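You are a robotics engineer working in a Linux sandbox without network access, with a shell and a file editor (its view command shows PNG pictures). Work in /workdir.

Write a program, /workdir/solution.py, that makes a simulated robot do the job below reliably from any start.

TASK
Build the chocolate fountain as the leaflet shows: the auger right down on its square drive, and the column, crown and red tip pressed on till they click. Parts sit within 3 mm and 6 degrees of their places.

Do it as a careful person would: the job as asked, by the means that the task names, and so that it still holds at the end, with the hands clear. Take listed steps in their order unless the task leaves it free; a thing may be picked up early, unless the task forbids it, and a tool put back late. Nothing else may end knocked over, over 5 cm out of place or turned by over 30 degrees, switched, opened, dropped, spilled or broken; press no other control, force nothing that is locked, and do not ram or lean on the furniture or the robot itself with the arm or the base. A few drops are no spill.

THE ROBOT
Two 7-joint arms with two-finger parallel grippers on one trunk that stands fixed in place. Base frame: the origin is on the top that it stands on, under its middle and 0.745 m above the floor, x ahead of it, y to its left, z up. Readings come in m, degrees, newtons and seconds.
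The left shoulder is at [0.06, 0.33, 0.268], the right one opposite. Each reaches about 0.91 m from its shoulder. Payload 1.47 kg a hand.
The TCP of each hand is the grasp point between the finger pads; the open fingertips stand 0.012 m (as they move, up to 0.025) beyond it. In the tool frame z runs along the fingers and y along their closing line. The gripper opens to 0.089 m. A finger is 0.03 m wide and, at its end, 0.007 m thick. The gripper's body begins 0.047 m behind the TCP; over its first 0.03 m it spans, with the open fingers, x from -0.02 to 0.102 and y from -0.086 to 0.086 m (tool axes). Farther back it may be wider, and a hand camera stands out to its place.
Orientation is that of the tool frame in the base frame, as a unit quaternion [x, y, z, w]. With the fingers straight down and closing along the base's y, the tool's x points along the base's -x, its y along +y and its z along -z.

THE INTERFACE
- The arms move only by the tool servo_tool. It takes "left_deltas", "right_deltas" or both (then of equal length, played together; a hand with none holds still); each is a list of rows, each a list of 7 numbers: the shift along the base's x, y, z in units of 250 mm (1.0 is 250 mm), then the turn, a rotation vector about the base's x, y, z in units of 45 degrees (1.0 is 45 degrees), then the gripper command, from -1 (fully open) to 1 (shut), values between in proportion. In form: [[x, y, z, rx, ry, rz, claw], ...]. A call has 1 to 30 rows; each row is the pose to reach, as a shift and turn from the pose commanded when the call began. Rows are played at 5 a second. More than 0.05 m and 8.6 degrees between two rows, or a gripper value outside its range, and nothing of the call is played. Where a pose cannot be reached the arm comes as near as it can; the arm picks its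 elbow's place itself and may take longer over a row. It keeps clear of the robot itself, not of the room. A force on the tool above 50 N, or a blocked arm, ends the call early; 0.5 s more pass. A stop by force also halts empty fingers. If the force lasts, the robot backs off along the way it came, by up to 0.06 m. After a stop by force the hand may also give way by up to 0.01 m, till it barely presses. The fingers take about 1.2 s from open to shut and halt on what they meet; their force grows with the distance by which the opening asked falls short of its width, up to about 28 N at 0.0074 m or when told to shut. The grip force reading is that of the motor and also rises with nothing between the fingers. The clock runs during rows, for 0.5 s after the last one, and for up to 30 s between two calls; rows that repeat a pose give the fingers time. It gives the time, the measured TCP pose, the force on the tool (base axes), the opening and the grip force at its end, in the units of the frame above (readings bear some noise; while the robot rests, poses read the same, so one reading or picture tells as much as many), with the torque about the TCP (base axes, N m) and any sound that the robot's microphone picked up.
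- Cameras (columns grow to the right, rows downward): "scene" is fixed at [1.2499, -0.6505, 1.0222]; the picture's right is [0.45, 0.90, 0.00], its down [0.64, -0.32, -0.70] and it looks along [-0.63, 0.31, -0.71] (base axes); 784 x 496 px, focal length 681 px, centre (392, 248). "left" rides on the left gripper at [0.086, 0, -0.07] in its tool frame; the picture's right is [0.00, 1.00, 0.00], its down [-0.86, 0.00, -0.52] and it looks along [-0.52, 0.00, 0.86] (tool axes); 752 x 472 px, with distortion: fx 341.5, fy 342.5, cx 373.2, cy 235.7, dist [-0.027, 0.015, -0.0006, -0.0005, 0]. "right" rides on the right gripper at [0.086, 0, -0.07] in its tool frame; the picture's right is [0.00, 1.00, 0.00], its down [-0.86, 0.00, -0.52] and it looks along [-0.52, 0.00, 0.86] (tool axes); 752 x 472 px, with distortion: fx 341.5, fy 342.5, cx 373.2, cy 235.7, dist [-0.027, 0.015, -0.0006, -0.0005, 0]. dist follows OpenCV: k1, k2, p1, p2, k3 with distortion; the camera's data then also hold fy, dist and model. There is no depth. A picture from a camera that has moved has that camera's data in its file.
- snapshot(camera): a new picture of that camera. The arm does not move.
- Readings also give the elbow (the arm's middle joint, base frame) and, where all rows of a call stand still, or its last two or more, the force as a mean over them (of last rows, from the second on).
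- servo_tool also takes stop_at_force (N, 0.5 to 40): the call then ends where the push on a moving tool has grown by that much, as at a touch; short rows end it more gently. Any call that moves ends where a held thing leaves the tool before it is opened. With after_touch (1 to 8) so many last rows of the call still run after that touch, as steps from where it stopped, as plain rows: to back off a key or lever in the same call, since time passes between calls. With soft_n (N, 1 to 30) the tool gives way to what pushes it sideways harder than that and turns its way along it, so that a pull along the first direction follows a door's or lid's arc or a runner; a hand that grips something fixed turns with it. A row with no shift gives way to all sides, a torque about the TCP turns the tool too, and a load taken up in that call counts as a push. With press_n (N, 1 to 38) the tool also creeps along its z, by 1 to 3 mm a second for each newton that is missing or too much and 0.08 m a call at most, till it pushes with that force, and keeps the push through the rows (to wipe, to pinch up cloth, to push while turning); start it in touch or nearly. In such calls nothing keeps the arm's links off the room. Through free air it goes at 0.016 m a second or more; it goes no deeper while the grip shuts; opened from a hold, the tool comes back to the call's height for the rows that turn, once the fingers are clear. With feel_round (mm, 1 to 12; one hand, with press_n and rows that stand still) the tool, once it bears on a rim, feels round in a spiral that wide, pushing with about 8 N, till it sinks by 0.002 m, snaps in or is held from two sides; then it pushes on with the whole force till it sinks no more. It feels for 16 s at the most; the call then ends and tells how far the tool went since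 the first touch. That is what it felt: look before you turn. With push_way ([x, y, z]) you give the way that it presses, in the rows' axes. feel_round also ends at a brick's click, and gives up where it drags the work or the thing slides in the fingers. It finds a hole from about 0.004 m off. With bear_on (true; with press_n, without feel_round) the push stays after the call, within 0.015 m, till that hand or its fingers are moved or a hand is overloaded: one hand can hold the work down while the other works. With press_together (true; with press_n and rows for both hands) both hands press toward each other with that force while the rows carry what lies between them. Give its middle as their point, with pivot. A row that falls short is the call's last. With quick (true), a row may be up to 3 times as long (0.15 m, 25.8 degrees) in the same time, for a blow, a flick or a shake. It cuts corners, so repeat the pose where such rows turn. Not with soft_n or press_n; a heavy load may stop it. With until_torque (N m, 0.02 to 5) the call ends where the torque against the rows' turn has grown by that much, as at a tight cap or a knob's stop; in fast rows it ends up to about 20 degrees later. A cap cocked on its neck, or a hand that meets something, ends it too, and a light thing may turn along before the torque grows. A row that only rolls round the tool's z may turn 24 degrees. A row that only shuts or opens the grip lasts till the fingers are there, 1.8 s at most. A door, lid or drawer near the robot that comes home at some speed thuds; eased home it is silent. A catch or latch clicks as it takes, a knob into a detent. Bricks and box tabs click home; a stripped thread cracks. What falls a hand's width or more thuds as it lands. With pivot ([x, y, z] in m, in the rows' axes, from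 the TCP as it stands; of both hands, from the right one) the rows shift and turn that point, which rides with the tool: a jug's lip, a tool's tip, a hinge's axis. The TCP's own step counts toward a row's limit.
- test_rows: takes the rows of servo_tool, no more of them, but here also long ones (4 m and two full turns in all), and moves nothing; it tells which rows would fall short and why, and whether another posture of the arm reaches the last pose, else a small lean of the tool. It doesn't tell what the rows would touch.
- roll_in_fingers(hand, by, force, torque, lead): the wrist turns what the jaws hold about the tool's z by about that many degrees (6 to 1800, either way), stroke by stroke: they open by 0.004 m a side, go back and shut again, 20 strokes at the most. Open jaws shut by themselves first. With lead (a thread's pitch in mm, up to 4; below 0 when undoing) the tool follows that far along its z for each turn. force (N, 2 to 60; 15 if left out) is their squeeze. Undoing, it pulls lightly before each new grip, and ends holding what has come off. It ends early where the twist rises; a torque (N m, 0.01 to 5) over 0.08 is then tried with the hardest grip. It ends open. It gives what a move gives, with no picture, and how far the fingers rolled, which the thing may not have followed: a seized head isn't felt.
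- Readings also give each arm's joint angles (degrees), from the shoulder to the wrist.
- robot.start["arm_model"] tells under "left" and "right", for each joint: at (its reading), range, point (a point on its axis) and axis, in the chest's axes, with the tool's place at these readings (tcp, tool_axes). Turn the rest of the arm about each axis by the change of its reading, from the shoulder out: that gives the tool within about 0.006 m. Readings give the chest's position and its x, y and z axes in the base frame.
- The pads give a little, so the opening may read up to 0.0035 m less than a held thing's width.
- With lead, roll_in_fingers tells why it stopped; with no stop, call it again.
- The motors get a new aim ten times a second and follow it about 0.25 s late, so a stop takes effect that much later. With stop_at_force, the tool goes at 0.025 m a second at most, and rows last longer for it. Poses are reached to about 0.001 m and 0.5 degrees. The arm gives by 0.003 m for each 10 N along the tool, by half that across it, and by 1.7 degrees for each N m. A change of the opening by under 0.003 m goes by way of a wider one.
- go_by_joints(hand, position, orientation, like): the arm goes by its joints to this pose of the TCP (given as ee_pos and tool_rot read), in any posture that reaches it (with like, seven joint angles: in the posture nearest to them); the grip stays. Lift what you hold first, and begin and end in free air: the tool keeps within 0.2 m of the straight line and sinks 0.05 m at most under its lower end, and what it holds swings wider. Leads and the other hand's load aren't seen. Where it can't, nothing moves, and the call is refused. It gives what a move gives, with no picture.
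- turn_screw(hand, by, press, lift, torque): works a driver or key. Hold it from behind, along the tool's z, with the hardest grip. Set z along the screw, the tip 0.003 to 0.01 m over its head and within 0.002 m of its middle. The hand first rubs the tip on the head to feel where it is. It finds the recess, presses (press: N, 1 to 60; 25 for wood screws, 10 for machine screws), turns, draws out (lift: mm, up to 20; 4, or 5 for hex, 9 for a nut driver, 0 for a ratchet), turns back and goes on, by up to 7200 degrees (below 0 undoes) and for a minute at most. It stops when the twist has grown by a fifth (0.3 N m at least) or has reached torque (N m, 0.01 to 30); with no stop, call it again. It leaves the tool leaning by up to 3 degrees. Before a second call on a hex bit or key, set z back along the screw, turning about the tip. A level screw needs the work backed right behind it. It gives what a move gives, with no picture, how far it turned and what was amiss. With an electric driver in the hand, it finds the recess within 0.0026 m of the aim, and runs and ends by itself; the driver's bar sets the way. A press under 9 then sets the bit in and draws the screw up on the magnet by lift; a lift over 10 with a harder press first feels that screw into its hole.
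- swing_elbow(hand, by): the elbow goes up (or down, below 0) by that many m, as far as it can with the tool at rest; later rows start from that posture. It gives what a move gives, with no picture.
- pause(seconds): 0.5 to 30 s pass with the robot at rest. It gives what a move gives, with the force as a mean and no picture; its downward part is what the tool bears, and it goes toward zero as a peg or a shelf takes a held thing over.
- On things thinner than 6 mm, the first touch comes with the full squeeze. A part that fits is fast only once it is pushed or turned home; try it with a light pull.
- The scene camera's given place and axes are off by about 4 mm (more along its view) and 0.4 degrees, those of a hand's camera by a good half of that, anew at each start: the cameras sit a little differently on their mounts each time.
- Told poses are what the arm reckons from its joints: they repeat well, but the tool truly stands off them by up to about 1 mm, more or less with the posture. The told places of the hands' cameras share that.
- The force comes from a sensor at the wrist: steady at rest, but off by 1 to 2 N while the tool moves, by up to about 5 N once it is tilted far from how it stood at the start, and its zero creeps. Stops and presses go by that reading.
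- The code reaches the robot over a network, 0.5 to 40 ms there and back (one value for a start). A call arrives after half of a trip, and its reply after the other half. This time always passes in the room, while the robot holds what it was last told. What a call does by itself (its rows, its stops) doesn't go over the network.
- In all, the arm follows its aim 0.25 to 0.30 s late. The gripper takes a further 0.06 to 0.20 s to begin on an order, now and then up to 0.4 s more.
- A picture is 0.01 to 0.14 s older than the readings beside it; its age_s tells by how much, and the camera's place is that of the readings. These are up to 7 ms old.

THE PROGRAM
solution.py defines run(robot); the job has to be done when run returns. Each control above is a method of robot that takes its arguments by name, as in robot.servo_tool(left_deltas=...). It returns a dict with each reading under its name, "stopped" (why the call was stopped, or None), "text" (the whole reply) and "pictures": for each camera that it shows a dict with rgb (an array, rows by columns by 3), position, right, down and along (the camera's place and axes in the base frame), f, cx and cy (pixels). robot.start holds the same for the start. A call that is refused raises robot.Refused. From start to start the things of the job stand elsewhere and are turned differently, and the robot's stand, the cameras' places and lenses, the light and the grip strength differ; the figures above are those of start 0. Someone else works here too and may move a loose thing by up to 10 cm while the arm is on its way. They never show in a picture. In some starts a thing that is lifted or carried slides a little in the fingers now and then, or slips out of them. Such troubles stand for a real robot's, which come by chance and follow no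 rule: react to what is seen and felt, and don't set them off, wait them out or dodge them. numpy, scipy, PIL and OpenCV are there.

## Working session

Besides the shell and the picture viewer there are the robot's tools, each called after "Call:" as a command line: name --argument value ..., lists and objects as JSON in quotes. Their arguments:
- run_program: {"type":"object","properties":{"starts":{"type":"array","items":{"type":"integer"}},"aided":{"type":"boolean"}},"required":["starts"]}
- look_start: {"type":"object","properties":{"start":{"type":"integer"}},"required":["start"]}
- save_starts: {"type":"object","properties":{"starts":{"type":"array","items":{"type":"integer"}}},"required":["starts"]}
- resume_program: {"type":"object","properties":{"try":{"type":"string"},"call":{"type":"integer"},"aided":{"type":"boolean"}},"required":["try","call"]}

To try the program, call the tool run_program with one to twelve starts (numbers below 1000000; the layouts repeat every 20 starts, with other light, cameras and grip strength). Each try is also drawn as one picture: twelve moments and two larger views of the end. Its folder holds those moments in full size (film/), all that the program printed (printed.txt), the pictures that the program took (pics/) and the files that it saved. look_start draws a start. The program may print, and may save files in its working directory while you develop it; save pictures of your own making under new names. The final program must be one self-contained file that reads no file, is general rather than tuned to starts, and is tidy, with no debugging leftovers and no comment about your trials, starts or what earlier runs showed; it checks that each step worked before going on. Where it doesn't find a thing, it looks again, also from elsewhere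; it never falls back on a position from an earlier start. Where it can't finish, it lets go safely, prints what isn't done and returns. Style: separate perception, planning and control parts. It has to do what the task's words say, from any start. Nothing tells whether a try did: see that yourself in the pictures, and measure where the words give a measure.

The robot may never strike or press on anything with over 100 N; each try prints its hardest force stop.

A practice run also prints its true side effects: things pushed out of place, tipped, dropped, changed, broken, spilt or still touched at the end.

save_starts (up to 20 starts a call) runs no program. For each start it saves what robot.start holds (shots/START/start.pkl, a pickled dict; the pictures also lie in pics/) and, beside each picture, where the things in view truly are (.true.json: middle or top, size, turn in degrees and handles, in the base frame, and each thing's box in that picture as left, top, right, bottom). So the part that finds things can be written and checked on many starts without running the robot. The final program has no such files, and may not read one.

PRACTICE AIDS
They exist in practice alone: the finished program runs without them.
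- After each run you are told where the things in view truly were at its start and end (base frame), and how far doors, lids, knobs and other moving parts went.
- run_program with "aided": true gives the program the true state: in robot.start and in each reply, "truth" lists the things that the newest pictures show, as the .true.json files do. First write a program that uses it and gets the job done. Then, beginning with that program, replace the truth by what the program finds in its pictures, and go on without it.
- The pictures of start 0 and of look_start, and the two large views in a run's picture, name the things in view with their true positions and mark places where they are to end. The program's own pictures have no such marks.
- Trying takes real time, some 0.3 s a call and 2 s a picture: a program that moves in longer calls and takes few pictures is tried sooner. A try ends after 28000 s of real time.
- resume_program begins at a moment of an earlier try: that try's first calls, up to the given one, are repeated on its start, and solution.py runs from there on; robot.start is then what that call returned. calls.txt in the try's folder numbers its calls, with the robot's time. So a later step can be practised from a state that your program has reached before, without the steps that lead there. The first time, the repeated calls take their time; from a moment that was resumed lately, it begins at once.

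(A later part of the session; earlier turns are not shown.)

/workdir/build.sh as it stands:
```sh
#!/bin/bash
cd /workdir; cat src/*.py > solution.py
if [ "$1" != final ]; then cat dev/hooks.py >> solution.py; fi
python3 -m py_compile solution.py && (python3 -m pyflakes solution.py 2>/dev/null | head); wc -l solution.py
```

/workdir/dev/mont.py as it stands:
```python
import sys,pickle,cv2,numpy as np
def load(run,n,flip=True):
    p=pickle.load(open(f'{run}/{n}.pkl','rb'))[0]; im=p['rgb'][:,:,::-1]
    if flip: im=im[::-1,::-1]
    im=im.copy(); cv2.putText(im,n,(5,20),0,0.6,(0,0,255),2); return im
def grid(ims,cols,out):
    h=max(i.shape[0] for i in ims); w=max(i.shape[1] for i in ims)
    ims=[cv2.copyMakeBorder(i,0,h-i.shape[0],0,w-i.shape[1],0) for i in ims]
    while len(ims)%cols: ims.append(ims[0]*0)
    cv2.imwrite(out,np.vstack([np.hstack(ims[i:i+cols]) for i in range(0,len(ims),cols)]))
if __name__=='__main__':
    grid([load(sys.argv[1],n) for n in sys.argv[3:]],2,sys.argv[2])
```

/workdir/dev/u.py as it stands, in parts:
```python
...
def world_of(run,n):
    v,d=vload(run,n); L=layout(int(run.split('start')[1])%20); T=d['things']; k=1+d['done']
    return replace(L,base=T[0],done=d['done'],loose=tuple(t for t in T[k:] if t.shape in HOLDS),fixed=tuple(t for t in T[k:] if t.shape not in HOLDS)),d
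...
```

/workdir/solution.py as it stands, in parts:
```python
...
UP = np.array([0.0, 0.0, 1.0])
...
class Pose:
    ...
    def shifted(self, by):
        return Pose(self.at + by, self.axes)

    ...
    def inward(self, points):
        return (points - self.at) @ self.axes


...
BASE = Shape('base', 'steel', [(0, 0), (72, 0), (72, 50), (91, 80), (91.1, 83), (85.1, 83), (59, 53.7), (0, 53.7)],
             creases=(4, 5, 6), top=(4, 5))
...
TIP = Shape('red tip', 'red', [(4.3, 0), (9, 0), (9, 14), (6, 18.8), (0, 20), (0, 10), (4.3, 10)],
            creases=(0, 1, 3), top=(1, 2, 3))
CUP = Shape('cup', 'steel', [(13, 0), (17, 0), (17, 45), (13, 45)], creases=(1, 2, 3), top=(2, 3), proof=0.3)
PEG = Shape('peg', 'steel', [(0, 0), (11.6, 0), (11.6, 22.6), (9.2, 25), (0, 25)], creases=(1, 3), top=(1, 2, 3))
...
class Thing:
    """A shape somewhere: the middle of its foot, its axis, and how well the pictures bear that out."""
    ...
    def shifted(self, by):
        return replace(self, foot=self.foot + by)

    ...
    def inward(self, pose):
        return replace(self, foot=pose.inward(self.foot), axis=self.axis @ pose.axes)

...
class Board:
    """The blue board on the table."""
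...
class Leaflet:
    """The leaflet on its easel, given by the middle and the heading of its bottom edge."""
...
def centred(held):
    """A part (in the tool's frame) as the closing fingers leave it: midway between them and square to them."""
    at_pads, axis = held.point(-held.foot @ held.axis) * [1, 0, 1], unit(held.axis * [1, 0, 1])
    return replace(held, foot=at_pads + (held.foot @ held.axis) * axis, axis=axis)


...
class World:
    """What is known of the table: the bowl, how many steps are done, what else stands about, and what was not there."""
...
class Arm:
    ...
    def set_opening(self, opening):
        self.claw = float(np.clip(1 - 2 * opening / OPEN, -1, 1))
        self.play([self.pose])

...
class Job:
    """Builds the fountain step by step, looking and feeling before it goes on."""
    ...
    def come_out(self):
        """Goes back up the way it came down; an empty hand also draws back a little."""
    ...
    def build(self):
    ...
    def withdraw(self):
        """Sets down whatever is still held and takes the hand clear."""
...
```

Call:
run_program --starts '[3187,3181,3193,410,411,412,413,414,415,416,417,400]'

```text
start 3187: the program ran to its end; ended at 504 s after 287 calls; force stops 0; side effects: none; picture: runs/031_start3187/film.png
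truly, at the start (base frame, m): white auger middle [0.72, -0.085, 0.099], turned 0.0 degrees; brown spacer middle [0.357, -0.289, 0.019], turned 175.0 degrees; large fountain tier middle [0.38, -0.1, 0.023], turned 0.0 degrees; brown spacer middle [0.152, -0.122, 0.009], turned 85.0 degrees; medium fountain tier middle [0.781, -0.291, 0.023], turned -108.0 degrees; brown spacer middle [0.81, -0.163, 0.016], turned -92.0 degrees; small fountain tier middle [0.252, -0.125, 0.023], turned 174.0 degrees; fountain column middle [0.311, -0.235, 0.091], turned -174.0 degrees; copper crown middle [0.645, -0.305, 0.019], turned 0.0 degrees; red auger tip middle [0.678, -0.13, 0.02], turned 45.0 degrees; chocolate fountain base middle [0.49, -0.255, 0.052], turned 0.0 degrees; chocolate fountain leaflet middle [0.511, 0.141, 0.133], turned 4.0 degrees; blue party board middle [0.49, -0.195, 0.028], turned 0.0 degrees
truly, at the end (base frame, m): white auger middle [0.491, -0.255, 0.153], turned 0.0 degrees; brown spacer middle [0.49, -0.255, 0.181], turned 176.0 degrees; large fountain tier middle [0.49, -0.254, 0.115], turned 0.0 degrees; medium fountain tier middle [0.49, -0.255, 0.159], turned -107.0 degrees; brown spacer middle [0.491, -0.255, 0.093], turned -176.0 degrees; small fountain tier middle [0.491, -0.255, 0.203], turned 158.0 degrees; fountain column middle [0.49, -0.255, 0.145], turned -174.0 degrees; copper crown middle [0.49, -0.255, 0.227], turned 0.0 degrees; red auger tip middle [0.491, -0.255, 0.242], turned 56.0 degrees; chocolate fountain base middle [0.49, -0.255, 0.052], turned 0.0 degrees; chocolate fountain leaflet middle [0.511, 0.141, 0.133], turned 4.0 degrees; blue party board middle [0.49, -0.195, 0.028], turned 0.0 degrees
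Looking again: the red tip is not in the fingers.
The fountain is built.
t 504.2 wall 1252 looks 58

start 3181: the program ran to its end; ended at 535 s after 309 calls; force stops 0; side effects: none; picture: runs/031_start3181/film.png
truly, at the start (base frame, m): white auger middle [0.82, -0.085, 0.099], turned 0.0 degrees; brown spacer middle [0.311, -0.26, 0.019], turned -165.0 degrees; large fountain tier middle [0.48, -0.1, 0.023], turned 0.0 degrees; brown spacer middle [0.347, -0.172, 0.019], turned 64.0 degrees; medium fountain tier middle [0.702, -0.091, 0.023], turned 74.0 degrees; brown spacer middle [0.731, -0.375, 0.009], turned 118.0 degrees; small fountain tier middle [0.308, -0.018, 0.019], turned 173.0 degrees; fountain column middle [0.37, -0.38, 0.081], turned -67.0 degrees; copper crown middle [0.732, -0.213, 0.019], turned -22.0 degrees; red auger tip middle [0.605, -0.107, 0.02], turned 41.0 degrees; chocolate fountain base middle [0.59, -0.255, 0.052], turned 0.0 degrees; blue party board middle [0.59, -0.195, 0.028], turned 0.0 degrees; chocolate fountain leaflet middle [0.692, 0.104, 0.133], turned 1.0 degrees
truly, at the end (base frame, m): white auger middle [0.59, -0.255, 0.153], turned 86.0 degrees; brown spacer middle [0.59, -0.255, 0.093], turned -180.0 degrees; large fountain tier middle [0.59, -0.255, 0.115], turned 0.0 degrees; brown spacer middle [0.59, -0.255, 0.181], turned 94.0 degrees; medium fountain tier middle [0.591, -0.255, 0.159], turned 44.0 degrees; small fountain tier middle [0.59, -0.255, 0.203], turned 97.0 degrees; fountain column middle [0.59, -0.255, 0.145], turned -67.0 degrees; copper crown middle [0.59, -0.255, 0.227], turned -116.0 degrees; red auger tip middle [0.59, -0.255, 0.242], turned 59.0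 degrees; chocolate fountain base middle [0.59, -0.255, 0.052], turned 0.0 degrees
Looking again: the crown is not in the fingers.
Looking again: the red tip is not in the fingers.
The fountain is built.
t 534.7 wall 1314 looks 61

start 3193: the program ran to its end; ended at 538 s after 325 calls; force stops 0; side effects: none; picture: runs/031_start3193/film.png
truly, at the start (base frame, m): white auger middle [0.82, -0.085, 0.099], turned 0.0 degrees; brown spacer middle [0.587, -0.075, 0.019], turned -35.0 degrees; large fountain tier middle [0.48, -0.1, 0.023], turned 0.0 degrees; brown spacer middle [0.329, -0.15, 0.019], turned 21.0 degrees; medium fountain tier middle [0.707, -0.075, 0.023], turned -3.0 degrees; brown spacer middle [0.838, -0.153, 0.019], turned 176.0 degrees; small fountain tier middle [0.244, -0.092, 0.017], turned -103.0 degrees; fountain column middle [0.418, -0.3, 0.091], turned -98.0 degrees; copper crown middle [0.775, -0.292, 0.019], turned -55.0 degrees; red auger tip middle [0.732, -0.195, 0.02], turned -41.0 degrees; chocolate fountain leaflet middle [0.625, 0.146, 0.133], turned 13.0 degrees; chocolate fountain base middle [0.59, -0.255, 0.052], turned 0.0 degrees; blue party board middle [0.59, -0.195, 0.028], turned 0.0 degrees
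truly, at the end (base frame, m): white auger middle [0.591, -0.255, 0.153], turned 90.0 degrees; brown spacer middle [0.59, -0.255, 0.181], turned -65.0 degrees; large fountain tier middle [0.591, -0.255, 0.115], turned -15.0 degrees; medium fountain tier middle [0.591, -0.255, 0.159], turned -3.0 degrees; brown spacer middle [0.59, -0.254, 0.137], turned 55.0 degrees; small fountain tier middle [0.59, -0.255, 0.203], turned -57.0 degrees; fountain column middle [0.59, -0.255, 0.145], turned -98.0 degrees; copper crown middle [0.59, -0.255, 0.227], turned -65.0 degrees; red auger tip middle [0.591, -0.255, 0.242], turned -10.0 degrees; chocolate fountain base middle [0.59, -0.255, 0.052], turned 0.0 degrees
Looking again: the crown is not where it was.
Looking again: the red tip is not in the fingers.
The fountain is built.
t 537.8 wall 1287 looks 61

start 410: the program ran to its end; ended at 353 s after 204 calls; force stops 0; side effects: none; picture: runs/031_start410/film.png
truly, at the start (base frame, m): white auger middle [0.72, -0.085, 0.099], turned 0.0 degrees; brown spacer middle [0.162, -0.241, 0.014], turned 72.0 degrees; large fountain tier middle [0.38, -0.1, 0.023], turned 0.0 degrees; brown spacer middle [0.154, -0.057, 0.009], turned 113.0 degrees; medium fountain tier middle [0.58, -0.095, 0.023], turned 0.0 degrees; brown spacer middle [0.778, -0.136, 0.019], turned 113.0 degrees; small fountain tier middle [0.256, -0.14, 0.023], turned 86.0 degrees; fountain column middle [0.225, -0.274, 0.091], turned 135.0 degrees; copper crown middle [0.645, -0.263, 0.019], turned 112.0 degrees; red auger tip middle [0.674, -0.168, 0.02], turned 65.0 degrees; chocolate fountain leaflet middle [0.509, 0.146, 0.133], turned -9.0 degrees; chocolate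 fountain base middle [0.49, -0.255, 0.052], turned 0.0 degrees; blue party board middle [0.49, -0.195, 0.028], turned 0.0 degrees
truly, at the end (base frame, m): white auger middle [0.49, -0.256, 0.153], turned 0.0 degrees; large fountain tier middle [0.49, -0.255, 0.115], turned 0.0 degrees; medium fountain tier middle [0.49, -0.255, 0.159], turned 0.0 degrees; brown spacer middle [0.49, -0.255, 0.137], turned 98.0 degrees; small fountain tier middle [0.49, -0.255, 0.203], turned 57.0 degrees; fountain column middle [0.49, -0.255, 0.145], turned 135.0 degrees; copper crown middle [0.49, -0.255, 0.227], turned 111.0 degrees; red auger tip middle [0.49, -0.256, 0.243], turned 66.0 degrees; chocolate fountain base middle [0.49, -0.255, 0.052], turned 0.0 degrees; chocolate fountain leaflet middle [0.509, 0.146, 0.133], turned -9.0 degrees; blue party board middle [0.49, -0.195, 0.028], turned 0.0 degrees
The fountain is built.
t 352.8 wall 943 looks 44

start 411: the program ran to its end; ended at 363 s after 208 calls; force stops 0; side effects: none; picture: runs/031_start411/film.png
truly, at the start (base frame, m): white auger middle [0.72, -0.085, 0.099], turned 0.0 degrees; brown spacer middle [0.289, -0.369, 0.014], turned -4.0 degrees; large fountain tier middle [0.296, -0.119, 0.023], turned 85.0 degrees; brown spacer middle [0.486, -0.056, 0.019], turned 122.0 degrees; medium fountain tier middle [0.58, -0.095, 0.023], turned 0.0 degrees; brown spacer middle [0.684, -0.205, 0.019], turned 122.0 degrees; small fountain tier middle [0.163, -0.137, 0.02], turned -43.0 degrees; fountain column middle [0.33, -0.302, 0.091], turned -151.0 degrees; copper crown middle [0.676, -0.358, 0.016], turned 137.0 degrees; red auger tip middle [0.628, -0.168, 0.02],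 turned -19.0 degrees; chocolate fountain base middle [0.49, -0.255, 0.052], turned 0.0 degrees; chocolate fountain leaflet middle [0.59, 0.134, 0.133], turned -13.0 degrees; blue party board middle [0.49, -0.195, 0.028], turned 0.0 degrees
truly, at the end (base frame, m): white auger middle [0.49, -0.255, 0.153], turned 1.0 degrees; brown spacer middle [0.491, -0.255, 0.137], turned -2.0 degrees; large fountain tier middle [0.49, -0.254, 0.115], turned 82.0 degrees; brown spacer middle [0.49, -0.254, 0.093], turned 107.0 degrees; medium fountain tier middle [0.49, -0.254, 0.159], turned 0.0 degrees; brown spacer middle [0.49, -0.255, 0.181], turned 122.0 degrees; small fountain tier middle [0.49, -0.255, 0.203], turned -27.0 degrees; fountain column middle [0.49, -0.255, 0.145], turned -151.0 degrees; copper crown middle [0.49, -0.255, 0.227], turned 135.0 degrees; red auger tip middle [0.49, -0.255, 0.242], turned -16.0 degrees; chocolate fountain base middle [0.49, -0.255, 0.052], turned 0.0 degrees; blue party board middle [0.49, -0.195, 0.028], turned 0.0 degrees
The fountain is built.
t 362.7 wall 972 looks 44

start 412: the program ran to its end; ended at 360 s after 205 calls; force stops 0; side effects: none; picture: runs/031_start412/film.png
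truly, at the start (base frame, m): white auger middle [0.72, -0.085, 0.099], turned 0.0 degrees; brown spacer middle [0.168, -0.126, 0.015], turned -175.0 degrees; large fountain tier middle [0.306, -0.203, 0.023], turned 173.0 degrees; brown spacer middle [0.206, -0.359, 0.016], turned 126.0 degrees; medium fountain tier middle [0.561, -0.09, 0.023], turned 16.0 degrees; brown spacer middle [0.792, -0.03, 0.015], turned -119.0 degrees; small fountain tier middle [0.283, -0.063, 0.023], turned -72.0 degrees; fountain column middle [0.436, -0.381, 0.081], turned -132.0 degrees; copper crown middle [0.653, -0.259, 0.019], turned 125.0 degrees; red auger tip middle [0.699, -0.153, 0.02], turned 7.0 degrees; chocolate fountain base middle [0.49, -0.255, 0.052], turned 0.0 degrees; chocolate fountain leaflet middle [0.487, 0.105, 0.133], turned -1.0 degrees; blue party board middle [0.49, -0.195, 0.028], turned 0.0 degrees
truly, at the end (base frame, m): white auger middle [0.49, -0.255, 0.153], turned 4.0 degrees; large fountain tier middle [0.49, -0.255, 0.115], turned 173.0 degrees; brown spacer middle [0.489, -0.255, 0.137], turned 125.0 degrees; medium fountain tier middle [0.49, -0.255, 0.159], turned -13.0 degrees; brown spacer middle [0.49, -0.256, 0.181], turned -75.0 degrees; small fountain tier middle [0.49, -0.255, 0.203], turned -72.0 degrees; fountain column middle [0.49, -0.255, 0.145], turned -132.0 degrees; copper crown middle [0.49, -0.255, 0.227], turned 126.0 degrees; red auger tip middle [0.49, -0.255, 0.242], turned 6.0 degrees; chocolate fountain base middle [0.49, -0.255, 0.052], turned 0.0 degrees; chocolate fountain leaflet middle [0.487, 0.105, 0.133], turned -1.0 degrees; blue party board middle [0.49, -0.195, 0.028], turned 0.0 degrees
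The fountain is built.
t 360.3 wall 926 looks 44

start 413: the program ran to its end; ended at 452 s after 263 calls; force stops 0; side effects: none; picture: runs/031_start413/film.png
truly, at the start (base frame, m): white auger middle [0.82, -0.085, 0.099], turned 0.0 degrees; brown spacer middle [0.587, -0.075, 0.019], turned -35.0 degrees; large fountain tier middle [0.48, -0.1, 0.023], turned 0.0 degrees; brown spacer middle [0.329, -0.15, 0.019], turned 21.0 degrees; medium fountain tier middle [0.707, -0.075, 0.023], turned -3.0 degrees; brown spacer middle [0.838, -0.153, 0.019], turned 176.0 degrees; small fountain tier middle [0.244, -0.092, 0.017], turned -103.0 degrees; fountain column middle [0.418, -0.3, 0.091], turned -98.0 degrees; copper crown middle [0.775, -0.292, 0.019], turned -55.0 degrees; red auger tip middle [0.732, -0.195, 0.02], turned -41.0 degrees; chocolate fountain base middle [0.59, -0.255, 0.052], turned 0.0 degrees; blue party board middle [0.59, -0.195, 0.028], turned 0.0 degrees; chocolate fountain leaflet middle [0.625, 0.146, 0.133], turned 13.0 degrees
truly, at the end (base frame, m): white auger middle [0.59, -0.256, 0.153], turned 89.0 degrees; brown spacer middle [0.59, -0.255, 0.181], turned -64.0 degrees; large fountain tier middle [0.59, -0.255, 0.115], turned -15.0 degrees; brown spacer middle [0.589, -0.255, 0.093], turned 22.0 degrees; medium fountain tier middle [0.59, -0.255, 0.159], turned -1.0 degrees; brown spacer middle [0.59, -0.255, 0.137], turned 56.0 degrees; small fountain tier middle [0.59, -0.255, 0.203], turned -57.0 degrees; fountain column middle [0.59, -0.255, 0.145], turned -98.0 degrees; copper crown middle [0.59, -0.255, 0.227], turned -55.0 degrees; red auger tip middle [0.59, -0.256, 0.243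], turned -41.0 degrees; chocolate fountain base middle [0.59, -0.255, 0.052], turned 0.0 degrees
The fountain is built.
t 451.5 wall 1090 looks 47

start 414: the program ran to its end; ended at 359 s after 209 calls; force stops 0; side effects: none; picture: runs/031_start414/film.png
truly, at the start (base frame, m): white auger middle [0.72, -0.085, 0.099], turned 0.0 degrees; brown spacer middle [0.297, -0.234, 0.019], turned -6.0 degrees; large fountain tier middle [0.38, -0.1, 0.023], turned 0.0 degrees; brown spacer middle [0.22, -0.172, 0.019], turned -118.0 degrees; medium fountain tier middle [0.768, -0.192, 0.023], turned 113.0 degrees; brown spacer middle [0.76, -0.319, 0.019], turned 98.0 degrees; small fountain tier middle [0.278, -0.356, 0.022], turned 13.0 degrees; fountain column middle [0.219, -0.244, 0.091], turned -64.0 degrees; copper crown middle [0.659, -0.346, 0.019], turned 138.0 degrees; red auger tip middle [0.652, -0.214, 0.02], turned 98.0 degrees; chocolate fountain leaflet middle [0.524, 0.147, 0.133], turned 1.0 degrees; chocolate fountain base middle [0.49, -0.255, 0.052], turned 0.0 degrees; blue party board middle [0.49, -0.195, 0.028], turned 0.0 degrees
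truly, at the end (base frame, m): white auger middle [0.49, -0.255, 0.153], turned 1.0 degrees; large fountain tier middle [0.49, -0.254, 0.115], turned -15.0 degrees; brown spacer middle [0.491, -0.255, 0.181], turned -164.0 degrees; medium fountain tier middle [0.49, -0.256, 0.159], turned 113.0 degrees; brown spacer middle [0.49, -0.256, 0.093], turned 113.0 degrees; small fountain tier middle [0.49, -0.255, 0.203], turned 14.0 degrees; fountain column middle [0.49, -0.255, 0.145], turned -64.0 degrees; copper crown middle [0.49, -0.255, 0.227], turned 138.0 degrees; red auger tip middle [0.49, -0.255, 0.243], turned 99.0 degrees; chocolate fountain base middle [0.49, -0.255, 0.052], turned 0.0 degrees; blue party board middle [0.49, -0.195, 0.028], turned 0.0 degrees; chocolate fountain leaflet middle [0.524, 0.147, 0.133], turned 1.0 degrees
The fountain is built.
t 359.3 wall 929 looks 44

start 415: the program ran to its end; ended at 391 s after 225 calls; force stops 0; side effects: none; picture: runs/031_start415/film.png
truly, at the start (base frame, m): white auger middle [0.77, -0.085, 0.099], turned 0.0 degrees; brown spacer middle [0.216, -0.262, 0.015], turned -4.0 degrees; large fountain tier middle [0.43, -0.1, 0.023], turned 0.0 degrees; brown spacer middle [0.397, -0.328, 0.019], turned 73.0 degrees; medium fountain tier middle [0.666, -0.08, 0.023], turned -133.0 degrees; brown spacer middle [0.823, -0.099, 0.019], turned -115.0 degrees; small fountain tier middle [0.226, -0.127, 0.022], turned -141.0 degrees; fountain column middle [0.296, -0.218, 0.091], turned -81.0 degrees; copper crown middle [0.692, -0.257, 0.019], turned 45.0 degrees; red auger tip middle [0.556, -0.106, 0.02], turned -154.0 degrees; chocolate fountain leaflet middle [0.532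, 0.105, 0.133], turned 2.0 degrees; chocolate fountain base middle [0.54, -0.255, 0.052], turned 0.0 degrees; blue party board middle [0.54, -0.195, 0.028], turned 0.0 degrees
truly, at the end (base frame, m): white auger middle [0.54, -0.255, 0.153], turned -4.0 degrees; large fountain tier middle [0.54, -0.255, 0.115], turned 45.0 degrees; medium fountain tier middle [0.54, -0.255, 0.159], turned -163.0 degrees; brown spacer middle [0.54, -0.255, 0.181], turned -147.0 degrees; small fountain tier middle [0.54, -0.255, 0.203], turned -126.0 degrees; fountain column middle [0.54, -0.255, 0.145], turned -81.0 degrees; copper crown middle [0.54, -0.255, 0.227], turned 40.0 degrees; red auger tip middle [0.54, -0.255, 0.242], turned -154.0 degrees; chocolate fountain base middle [0.54, -0.255, 0.052], turned 0.0 degrees
The fountain is built.
t 390.7 wall 1014 looks 44

start 416: the program ran to its end; ended at 343 s after 205 calls; force stops 0; side effects: none; picture: runs/031_start416/film.png
truly, at the start (base frame, m): white auger middle [0.72, -0.085, 0.099], turned 0.0 degrees; brown spacer middle [0.34, -0.235, 0.019], turned 0.0 degrees; large fountain tier middle [0.38, -0.1, 0.023], turned 0.0 degrees; brown spacer middle [0.487, -0.036, 0.018], turned 92.0 degrees; medium fountain tier middle [0.591, -0.082, 0.023], turned -152.0 degrees; brown spacer middle [0.71, -0.16, 0.019], turned 21.0 degrees; small fountain tier middle [0.197, -0.124, 0.023], turned 155.0 degrees; fountain column middle [0.24, -0.316, 0.091], turned -21.0 degrees; copper crown middle [0.67, -0.27, 0.019], turned 68.0 degrees; red auger tip middle [0.65, -0.197, 0.02], turned 55.0 degrees; chocolate fountain base middle [0.49, -0.255, 0.052], turned 0.0 degrees; chocolate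 fountain leaflet middle [0.529, 0.117, 0.133], turned -1.0 degrees; blue party board middle [0.49, -0.195, 0.028], turned 0.0 degrees
truly, at the end (base frame, m): white auger middle [0.49, -0.255, 0.153], turned -1.0 degrees; brown spacer middle [0.49, -0.255, 0.137], turned 0.0 degrees; large fountain tier middle [0.491, -0.255, 0.115], turned 45.0 degrees; brown spacer middle [0.491, -0.255, 0.093], turned 92.0 degrees; medium fountain tier middle [0.49, -0.255, 0.159], turned -167.0 degrees; brown spacer middle [0.49, -0.255, 0.181], turned 21.0 degrees; small fountain tier middle [0.49, -0.254, 0.203], turned 155.0 degrees; fountain column middle [0.49, -0.255, 0.145], turned -21.0 degrees; copper crown middle [0.49, -0.255, 0.227], turned 67.0 degrees; red auger tip middle [0.49, -0.255, 0.243], turned 57.0 degrees; chocolate fountain base middle [0.49, -0.255, 0.052], turned 0.0 degrees; blue party board middle [0.49, -0.195, 0.028], turned 0.0 degrees
The fountain is built.
t 342.6 wall 918 looks 44

start 417: the program ran to its end; ended at 411 s after 235 calls; force stops 0; side effects: none; picture: runs/031_start417/film.png
truly, at the start (base frame, m): white auger middle [0.82, -0.085, 0.099], turned 0.0 degrees; brown spacer middle [0.268, -0.274, 0.015], turned 89.0 degrees; large fountain tier middle [0.48, -0.1, 0.023], turned 0.0 degrees; brown spacer middle [0.29, -0.152, 0.019], turned -126.0 degrees; medium fountain tier middle [0.712, -0.101, 0.023], turned -90.0 degrees; brown spacer middle [0.845, 0.001, 0.009], turned -91.0 degrees; small fountain tier middle [0.306, -0.01, 0.018], turned 25.0 degrees; fountain column middle [0.43, -0.281, 0.091], turned -144.0 degrees; copper crown middle [0.774, -0.275, 0.019], turned -45.0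 degrees; red auger tip middle [0.724, -0.19, 0.02], turned -114.0 degrees; chocolate fountain leaflet middle [0.583, 0.09, 0.133], turned 0.0 degrees; chocolate fountain base middle [0.59, -0.255, 0.052], turned 0.0 degrees; blue party board middle [0.59, -0.195, 0.028], turned 0.0 degrees
truly, at the end (base frame, m): white auger middle [0.589, -0.256, 0.153], turned 90.0 degrees; brown spacer middle [0.59, -0.255, 0.137], turned 135.0 degrees; large fountain tier middle [0.59, -0.255, 0.115], turned 75.0 degrees; brown spacer middle [0.59, -0.255, 0.093], turned -156.0 degrees; medium fountain tier middle [0.59, -0.255, 0.159], turned -120.0 degrees; brown spacer middle [0.59, -0.255, 0.181], turned -79.0 degrees; small fountain tier middle [0.591, -0.255, 0.203], turned 12.0 degrees; fountain column middle [0.59, -0.255, 0.145], turned -143.0 degrees; copper crown middle [0.59, -0.255, 0.227], turned -45.0 degrees; red auger tip middle [0.59, -0.256, 0.243], turned -116.0 degrees; chocolate fountain base middle [0.59, -0.255, 0.052], turned 0.0 degrees
The fountain is built.
t 411.1 wall 1078 looks 43

start 400: the program ran to its end; ended at 420 s after 241 calls; force stops 0; side effects: none; picture: runs/031_start400/film.png
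truly, at the start (base frame, m): white auger middle [0.72, -0.085, 0.099], turned 0.0 degrees; brown spacer middle [0.199, -0.093, 0.019], turned 35.0 degrees; large fountain tier middle [0.38, -0.1, 0.023], turned 0.0 degrees; brown spacer middle [0.172, -0.174, 0.016], turned 14.0 degrees; medium fountain tier middle [0.605, -0.089, 0.023], turned -80.0 degrees; brown spacer middle [0.767, -0.156, 0.019], turned -120.0 degrees; small fountain tier middle [0.181, -0.29, 0.023], turned -130.0 degrees; fountain column middle [0.262, -0.316, 0.091], turned -94.0 degrees; copper crown middle [0.645, -0.305, 0.019], turned 0.0 degrees; red auger tip middle [0.663, -0.248, 0.02], turned 118.0 degrees; chocolate fountain leaflet middle [0.51, 0.128, 0.133], turned 1.0 degrees; chocolate fountain base middle [0.49, -0.255, 0.052], turned 0.0 degrees; blue party board middle [0.49, -0.195, 0.028], turned 0.0 degrees
truly, at the end (base frame, m): white auger middle [0.491, -0.255, 0.153], turned 0.0 degrees; large fountain tier middle [0.491, -0.255, 0.115], turned 40.0 degrees; medium fountain tier middle [0.49, -0.254, 0.159], turned -92.0 degrees; brown spacer middle [0.491, -0.255, 0.181], turned -120.0 degrees; small fountain tier middle [0.49, -0.255, 0.203], turned -102.0 degrees; fountain column middle [0.49, -0.255, 0.145], turned -94.0 degrees; copper crown middle [0.49, -0.255, 0.227], turned 0.0 degrees; red auger tip middle [0.491, -0.255, 0.243], turned 118.0 degrees; chocolate fountain base middle [0.49, -0.255, 0.052], turned 0.0 degrees; chocolate fountain leaflet middle [0.51, 0.128, 0.133], turned 1.0 degrees; blue party board middle [0.49, -0.195, 0.028], turned 0.0 degrees
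Looking again: the column is not in the fingers.
The fountain is built.
t 420.0 wall 1066 looks 51
```

```bash
cd /workdir && cat > tmp/t3.py <<'EOF'
import re,glob,sys,numpy as np
for f in sorted(glob.glob(f'runs/{sys.argv[1]}_*/log.txt')):
    out=[];cur=[]
    for l in open(f):
        m=re.search(r'F \[([^\]]*)\]',l)
        if m and '<press' in l: cur.append(np.array(m.group(1).split(),float))
        if 'HEARD' in l:
            h=l.split('HEARD')[1].strip()
            c=np.array(cur) if cur else np.zeros((1,3))
            out.append('%s(n%d z%.0f s%.1f)'%(h,len(cur),c[:,2].max(),np.linalg.norm(c[:,:2],axis=1).max())); 
            if 'snap' in h: cur=[]
    print(f.split('/')[1],*out)
EOF
python3 tmp/t3.py 031
```

```text
031_start3181 snap(n3 z3 s1.4) snap(n4 z2 s2.0) snap(n6 z8 s0.9)
031_start3187 snap(n3 z2 s0.9) snap(n1 z-1 s1.2) snap(n5 z9 s1.9)
031_start3193 snap(n3 z3 s1.7) snap(n3 z3 s1.5) snap(n7 z8 s1.6)
031_start400 snap(n1 z-3 s0.1) snap(n3 z4 s1.7) snap(n4 z8 s1.9)
031_start410 snap(n3 z2 s0.9) snap(n1 z-1 s0.9) snap(n4 z8 s0.4)
031_start411 snap(n3 z3 s1.6) snap(n3 z4 s1.0) snap(n6 z7 s1.1)
031_start412 snap(n3 z3 s2.8) snap(n1 z-1 s1.1) snap(n5 z8 s0.7)
031_start413 snap(n3 z3 s2.7) snap(n1 z-1 s1.0) snap(n5 z7 s0.7)
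031_start414 snap(n3 z3 s2.1) snap(n1 z-1 s1.5) snap(n4 z6 s0.6)
031_start415 snap(n3 z4 s2.0) snap(n5 z5 s3.1) snap(n5 z8 s1.1)
031_start416 snap(n3 z3 s0.7) snap(n1 z-1 s0.7) snap(n6 z7 s0.7)
031_start417 snap(n3 z3 s2.0) snap(n1 z-2 s1.7) snap(n4 z8 s0.8)
```

View /workdir/runs/031_start400/film.png

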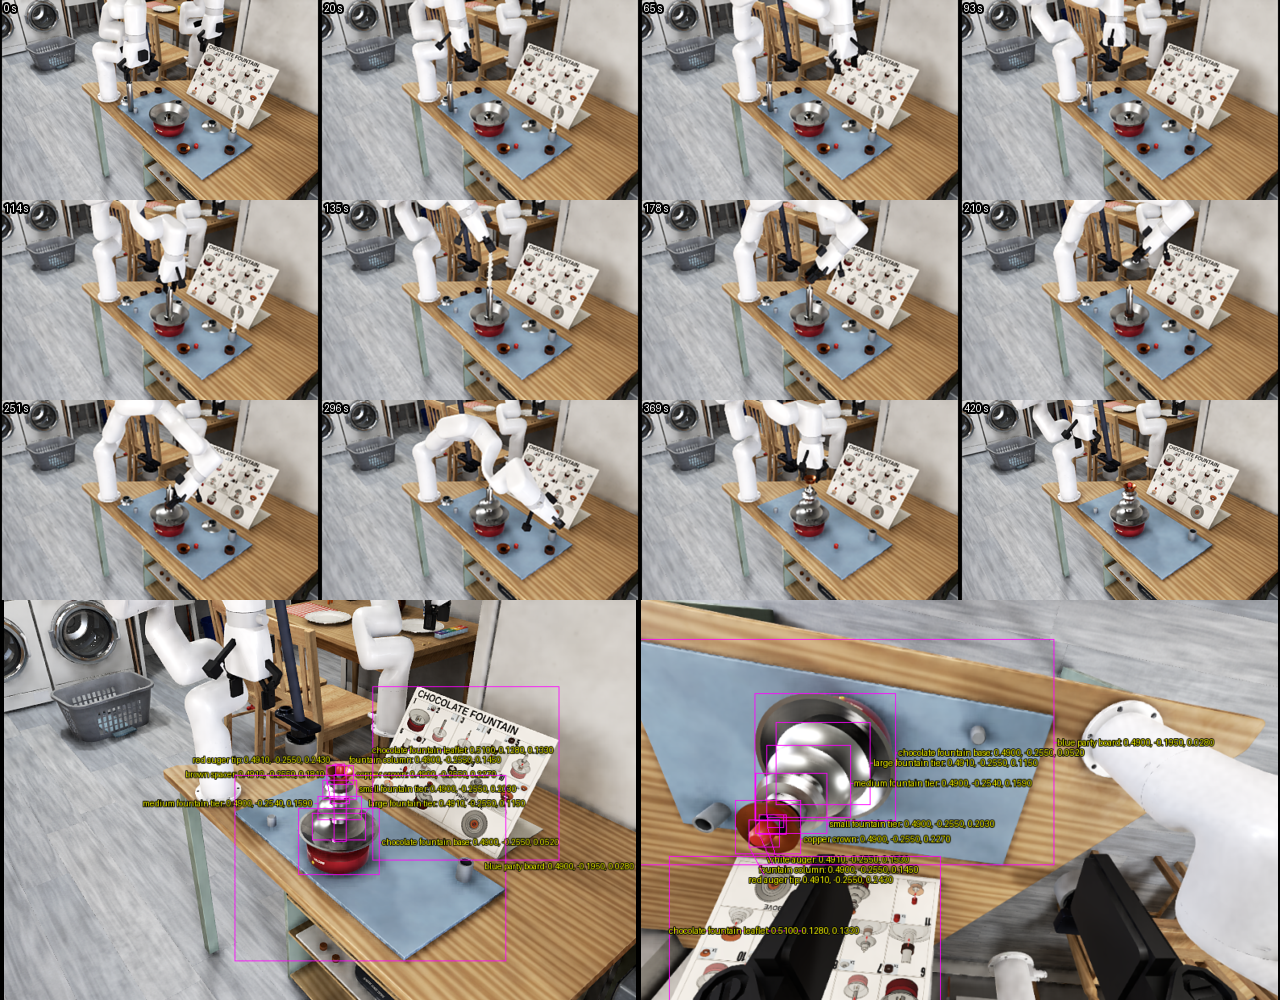

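```bash
cd /workdir && cp -r src src_v9 && cat > tmp/mk.py <<'EOF'
import sys; sys.path.insert(0,'dev')
from u import *
w,d=world_of('022_start3187',90)
L=lambda a: 'np.array(%s)'%np.round(a,5).tolist()
N={BASE:'BASE',TIP:'TIP',CUP:'CUP',PEG:'PEG'}
T=lambda t:'Thing(%s,%s,%s)'%(N[t.shape],L(t.foot),L(t.axis))
print(w.board,w.leaflet,file=sys.stderr)
print(f'''
def _run(robot):
    job = Job(robot); job.arm.latched = 2; job.mount.error = {L(d['mount'])}
    job.world = World(Board({L(w.board[0])},{w.board[1]},{w.board[2]}), Leaflet({L(w.leaflet[0])},{w.leaflet[1]}), {T(w.base)}, 9, (), ({T(w.fixed[0])},{T(w.fixed[1])}))
    job.way_out = job.arm.pose.shifted(0.06 * UP); job.arm.set_opening(0)
    job.held = centred({T(w.loose[0])}.inward(job.arm.pose)); job.come_out()
    try: job.build(); print('built', job.arm.latched)
    except Unfinished as e: print('unfinished', e)
    job.withdraw()
_START = 0; Job.put_on = _po; Job.act = _act
''')
EOF
grep -n "class Board" -A6 src/*.py | head -20; grep -n "class Leaflet" -A6 src/*.py | head; ./build.sh && OMP_NUM_THREADS=1 python3 tmp/mk.py >> solution.py; tail -12 solution.py | cut -c1-200
```

```text
src/b_perception2.py:63:class Board:
src/b_perception2.py-64-    """The blue board on the table."""
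src/b_perception2.py-65-    HEIGHT = 10 * MM
src/b_perception2.py-66-
src/b_perception2.py-67-    def __init__(self, centre, heading, size):
src/b_perception2.py-68-        self.centre, self.half = np.r_[centre, 0.0], np.array(size) / 2
src/b_perception2.py-69-        self.axes = np.array([level(heading), level(heading + 90)])
src/b_perception2.py:143:class Leaflet:
src/b_perception2.py-144-    """The leaflet on its easel, given by the middle and the heading of its bottom edge."""
src/b_perception2.py-145-    WIDTH, DEPTH, HEIGHT, LEAN = 0.42, 0.2, 0.27, np.radians(26)
src/b_perception2.py-146-
src/b_perception2.py-147-    def __init__(self, front, heading):
src/b_perception2.py-148-        self.front, self.axes = np.r_[front, 0.0], np.array([level(heading), level(heading + 90), UP])
src/b_perception2.py-149-
2257 solution.py
    _K = (_START // 20) % 10; _po = Job.put_on; _S['armed'] = True; _act = Job.act
    def _put_on(self, ways):
        if self.world.done == _K and _S['armed']:
            _S['armed'] = False; self.hover(ways); r = self.held.shape.radius
            self.arm.move(self.arm.pose.shifted(level(_R.uniform(0, 360)) * _R.uniform(0.004, 0.016 if r < 0.02 else 0.03) + UP * _R.uniform(0, 0.025)))
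            _log('FORCED DROP', self.held.shape.name, 'near', self.held.outward(self.arm.pose).foot * 1e3)
            self.arm.set_opening(HOLDS[self.held.shape].width + 8 * MM); _play(self.arm, [self.arm.pose] * 4); self.arm.set_opening(0); self.check_grip()
        _po(self, ways)
    def _a(self):
        if self.world.done > _K: raise Unfinished('TEST OVER')
        _act(self)
    Job.put_on = _put_on; Job.act = _a<fount.Board object at 0x7fb335118b90> <fount.Leaflet object at 0x7fb335118cd0>
Traceback (most recent call last):
  File "/workdir/tmp/mk.py", line 11, in <module>
    job.world = World(Board({L(w.board[0])},{w.board[1]},{w.board[2]}), Leaflet({L(w.leaflet[0])},{w.leaflet[1]}), {T(w.base)}, 9, (), ({T(w.fixed[0])},{T(w.fixed[1])}))
                               ~~~~~~~^^^
TypeError: 'Board' object is not subscriptable
```

```bash
cd /workdir && python3 - <<'EOF'
s=open('tmp/mk.py').read()
s=s.replace("Board({L(w.board[0])},{w.board[1]},{w.board[2]}), Leaflet({L(w.leaflet[0])},{w.leaflet[1]})","Board({L(w.board.centre[:2])},0,(0.62,0.31)), Leaflet({L(w.leaflet.front[:2])},4.0)")
open('tmp/mk.py','w').write(s)
EOF
./build.sh && OMP_NUM_THREADS=1 python3 tmp/mk.py >> solution.py; tail -10 solution.py | cut -c1-200; python3 -m py_compile solution.py
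```

```text
2257 solution.py
def _run(robot):
    job = Job(robot); job.arm.latched = 2; job.mount.error = np.array([-0.00036, 0.00068, 0.00491, 0.00062, 0.00125, 0.00032])
    job.world = World(Board(np.array([0.49, -0.195]),0,(0.62,0.31)), Leaflet(np.array([0.51773, 0.04474]),4.0), Thing(BASE,np.array([0.49067, -0.25468, 0.01]),np.array([0.0, 0.0, 1.0])), 9, (), (Thing
    job.way_out = job.arm.pose.shifted(0.06 * UP); job.arm.set_opening(0)
    job.held = centred(Thing(TIP,np.array([0.47875, -0.24509, 0.23997]),np.array([0.04473, -0.98261, -0.18019])).inward(job.arm.pose)); job.come_out()
    try: job.build(); print('built', job.arm.latched)
    except Unfinished as e: print('unfinished', e)
    job.withdraw()
_START = 0; Job.put_on = _po; Job.act = _act
<fount.Board object at 0x7fc6bee14b90> <fount.Leaflet object at 0x7fc6bee14cd0>
```

Call:
resume_program --try "022_start3187" --call 409 --aided true

```text
start 3187: the program ran to its end; ended at 859 s after 70 calls; force stops 0; side effects: none; picture: runs/032_start3187/film.png
truly, at the start (base frame, m): white auger middle [0.72, -0.085, 0.099], turned 0.0 degrees; brown spacer middle [0.357, -0.289, 0.019], turned 175.0 degrees; large fountain tier middle [0.38, -0.1, 0.023], turned 0.0 degrees; brown spacer middle [0.152, -0.122, 0.009], turned 85.0 degrees; medium fountain tier middle [0.781, -0.291, 0.023], turned -108.0 degrees; brown spacer middle [0.81, -0.163, 0.016], turned -92.0 degrees; small fountain tier middle [0.252, -0.125, 0.023], turned 174.0 degrees; fountain column middle [0.311, -0.235, 0.091], turned -174.0 degrees; copper crown middle [0.645, -0.305, 0.019], turned 0.0 degrees; red auger tip middle [0.678, -0.13, 0.02], turned 45.0 degrees; chocolate fountain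 base middle [0.49, -0.255, 0.052], turned 0.0 degrees; chocolate fountain leaflet middle [0.511, 0.141, 0.133], turned 4.0 degrees; blue party board middle [0.49, -0.195, 0.028], turned 0.0 degrees
truly, at the end (base frame, m): white auger middle [0.491, -0.255, 0.153], turned 1.0 degrees; brown spacer middle [0.491, -0.255, 0.181], turned 176.0 degrees; large fountain tier middle [0.491, -0.255, 0.115], turned 0.0 degrees; medium fountain tier middle [0.491, -0.255, 0.159], turned -108.0 degrees; brown spacer middle [0.491, -0.255, 0.093], turned 178.0 degrees; small fountain tier middle [0.491, -0.255, 0.203], turned 158.0 degrees; fountain column middle [0.49, -0.255, 0.145], turned -174.0 degrees; copper crown middle [0.49, -0.255, 0.227], turned 120.0 degrees; red auger tip middle [0.491, -0.255, 0.242], turned -14.0 degrees; chocolate fountain base middle [0.49, -0.255, 0.052], turned 0.0 degrees; chocolate fountain leaflet middle [0.511, 0.141, 0.133], turned 4.0 degrees; blue party board middle [0.49, -0.195, 0.028], turned 0.0 degrees
Looking again: a part has popped loose.
built 3
t 859.0 wall 1387 looks 14
```

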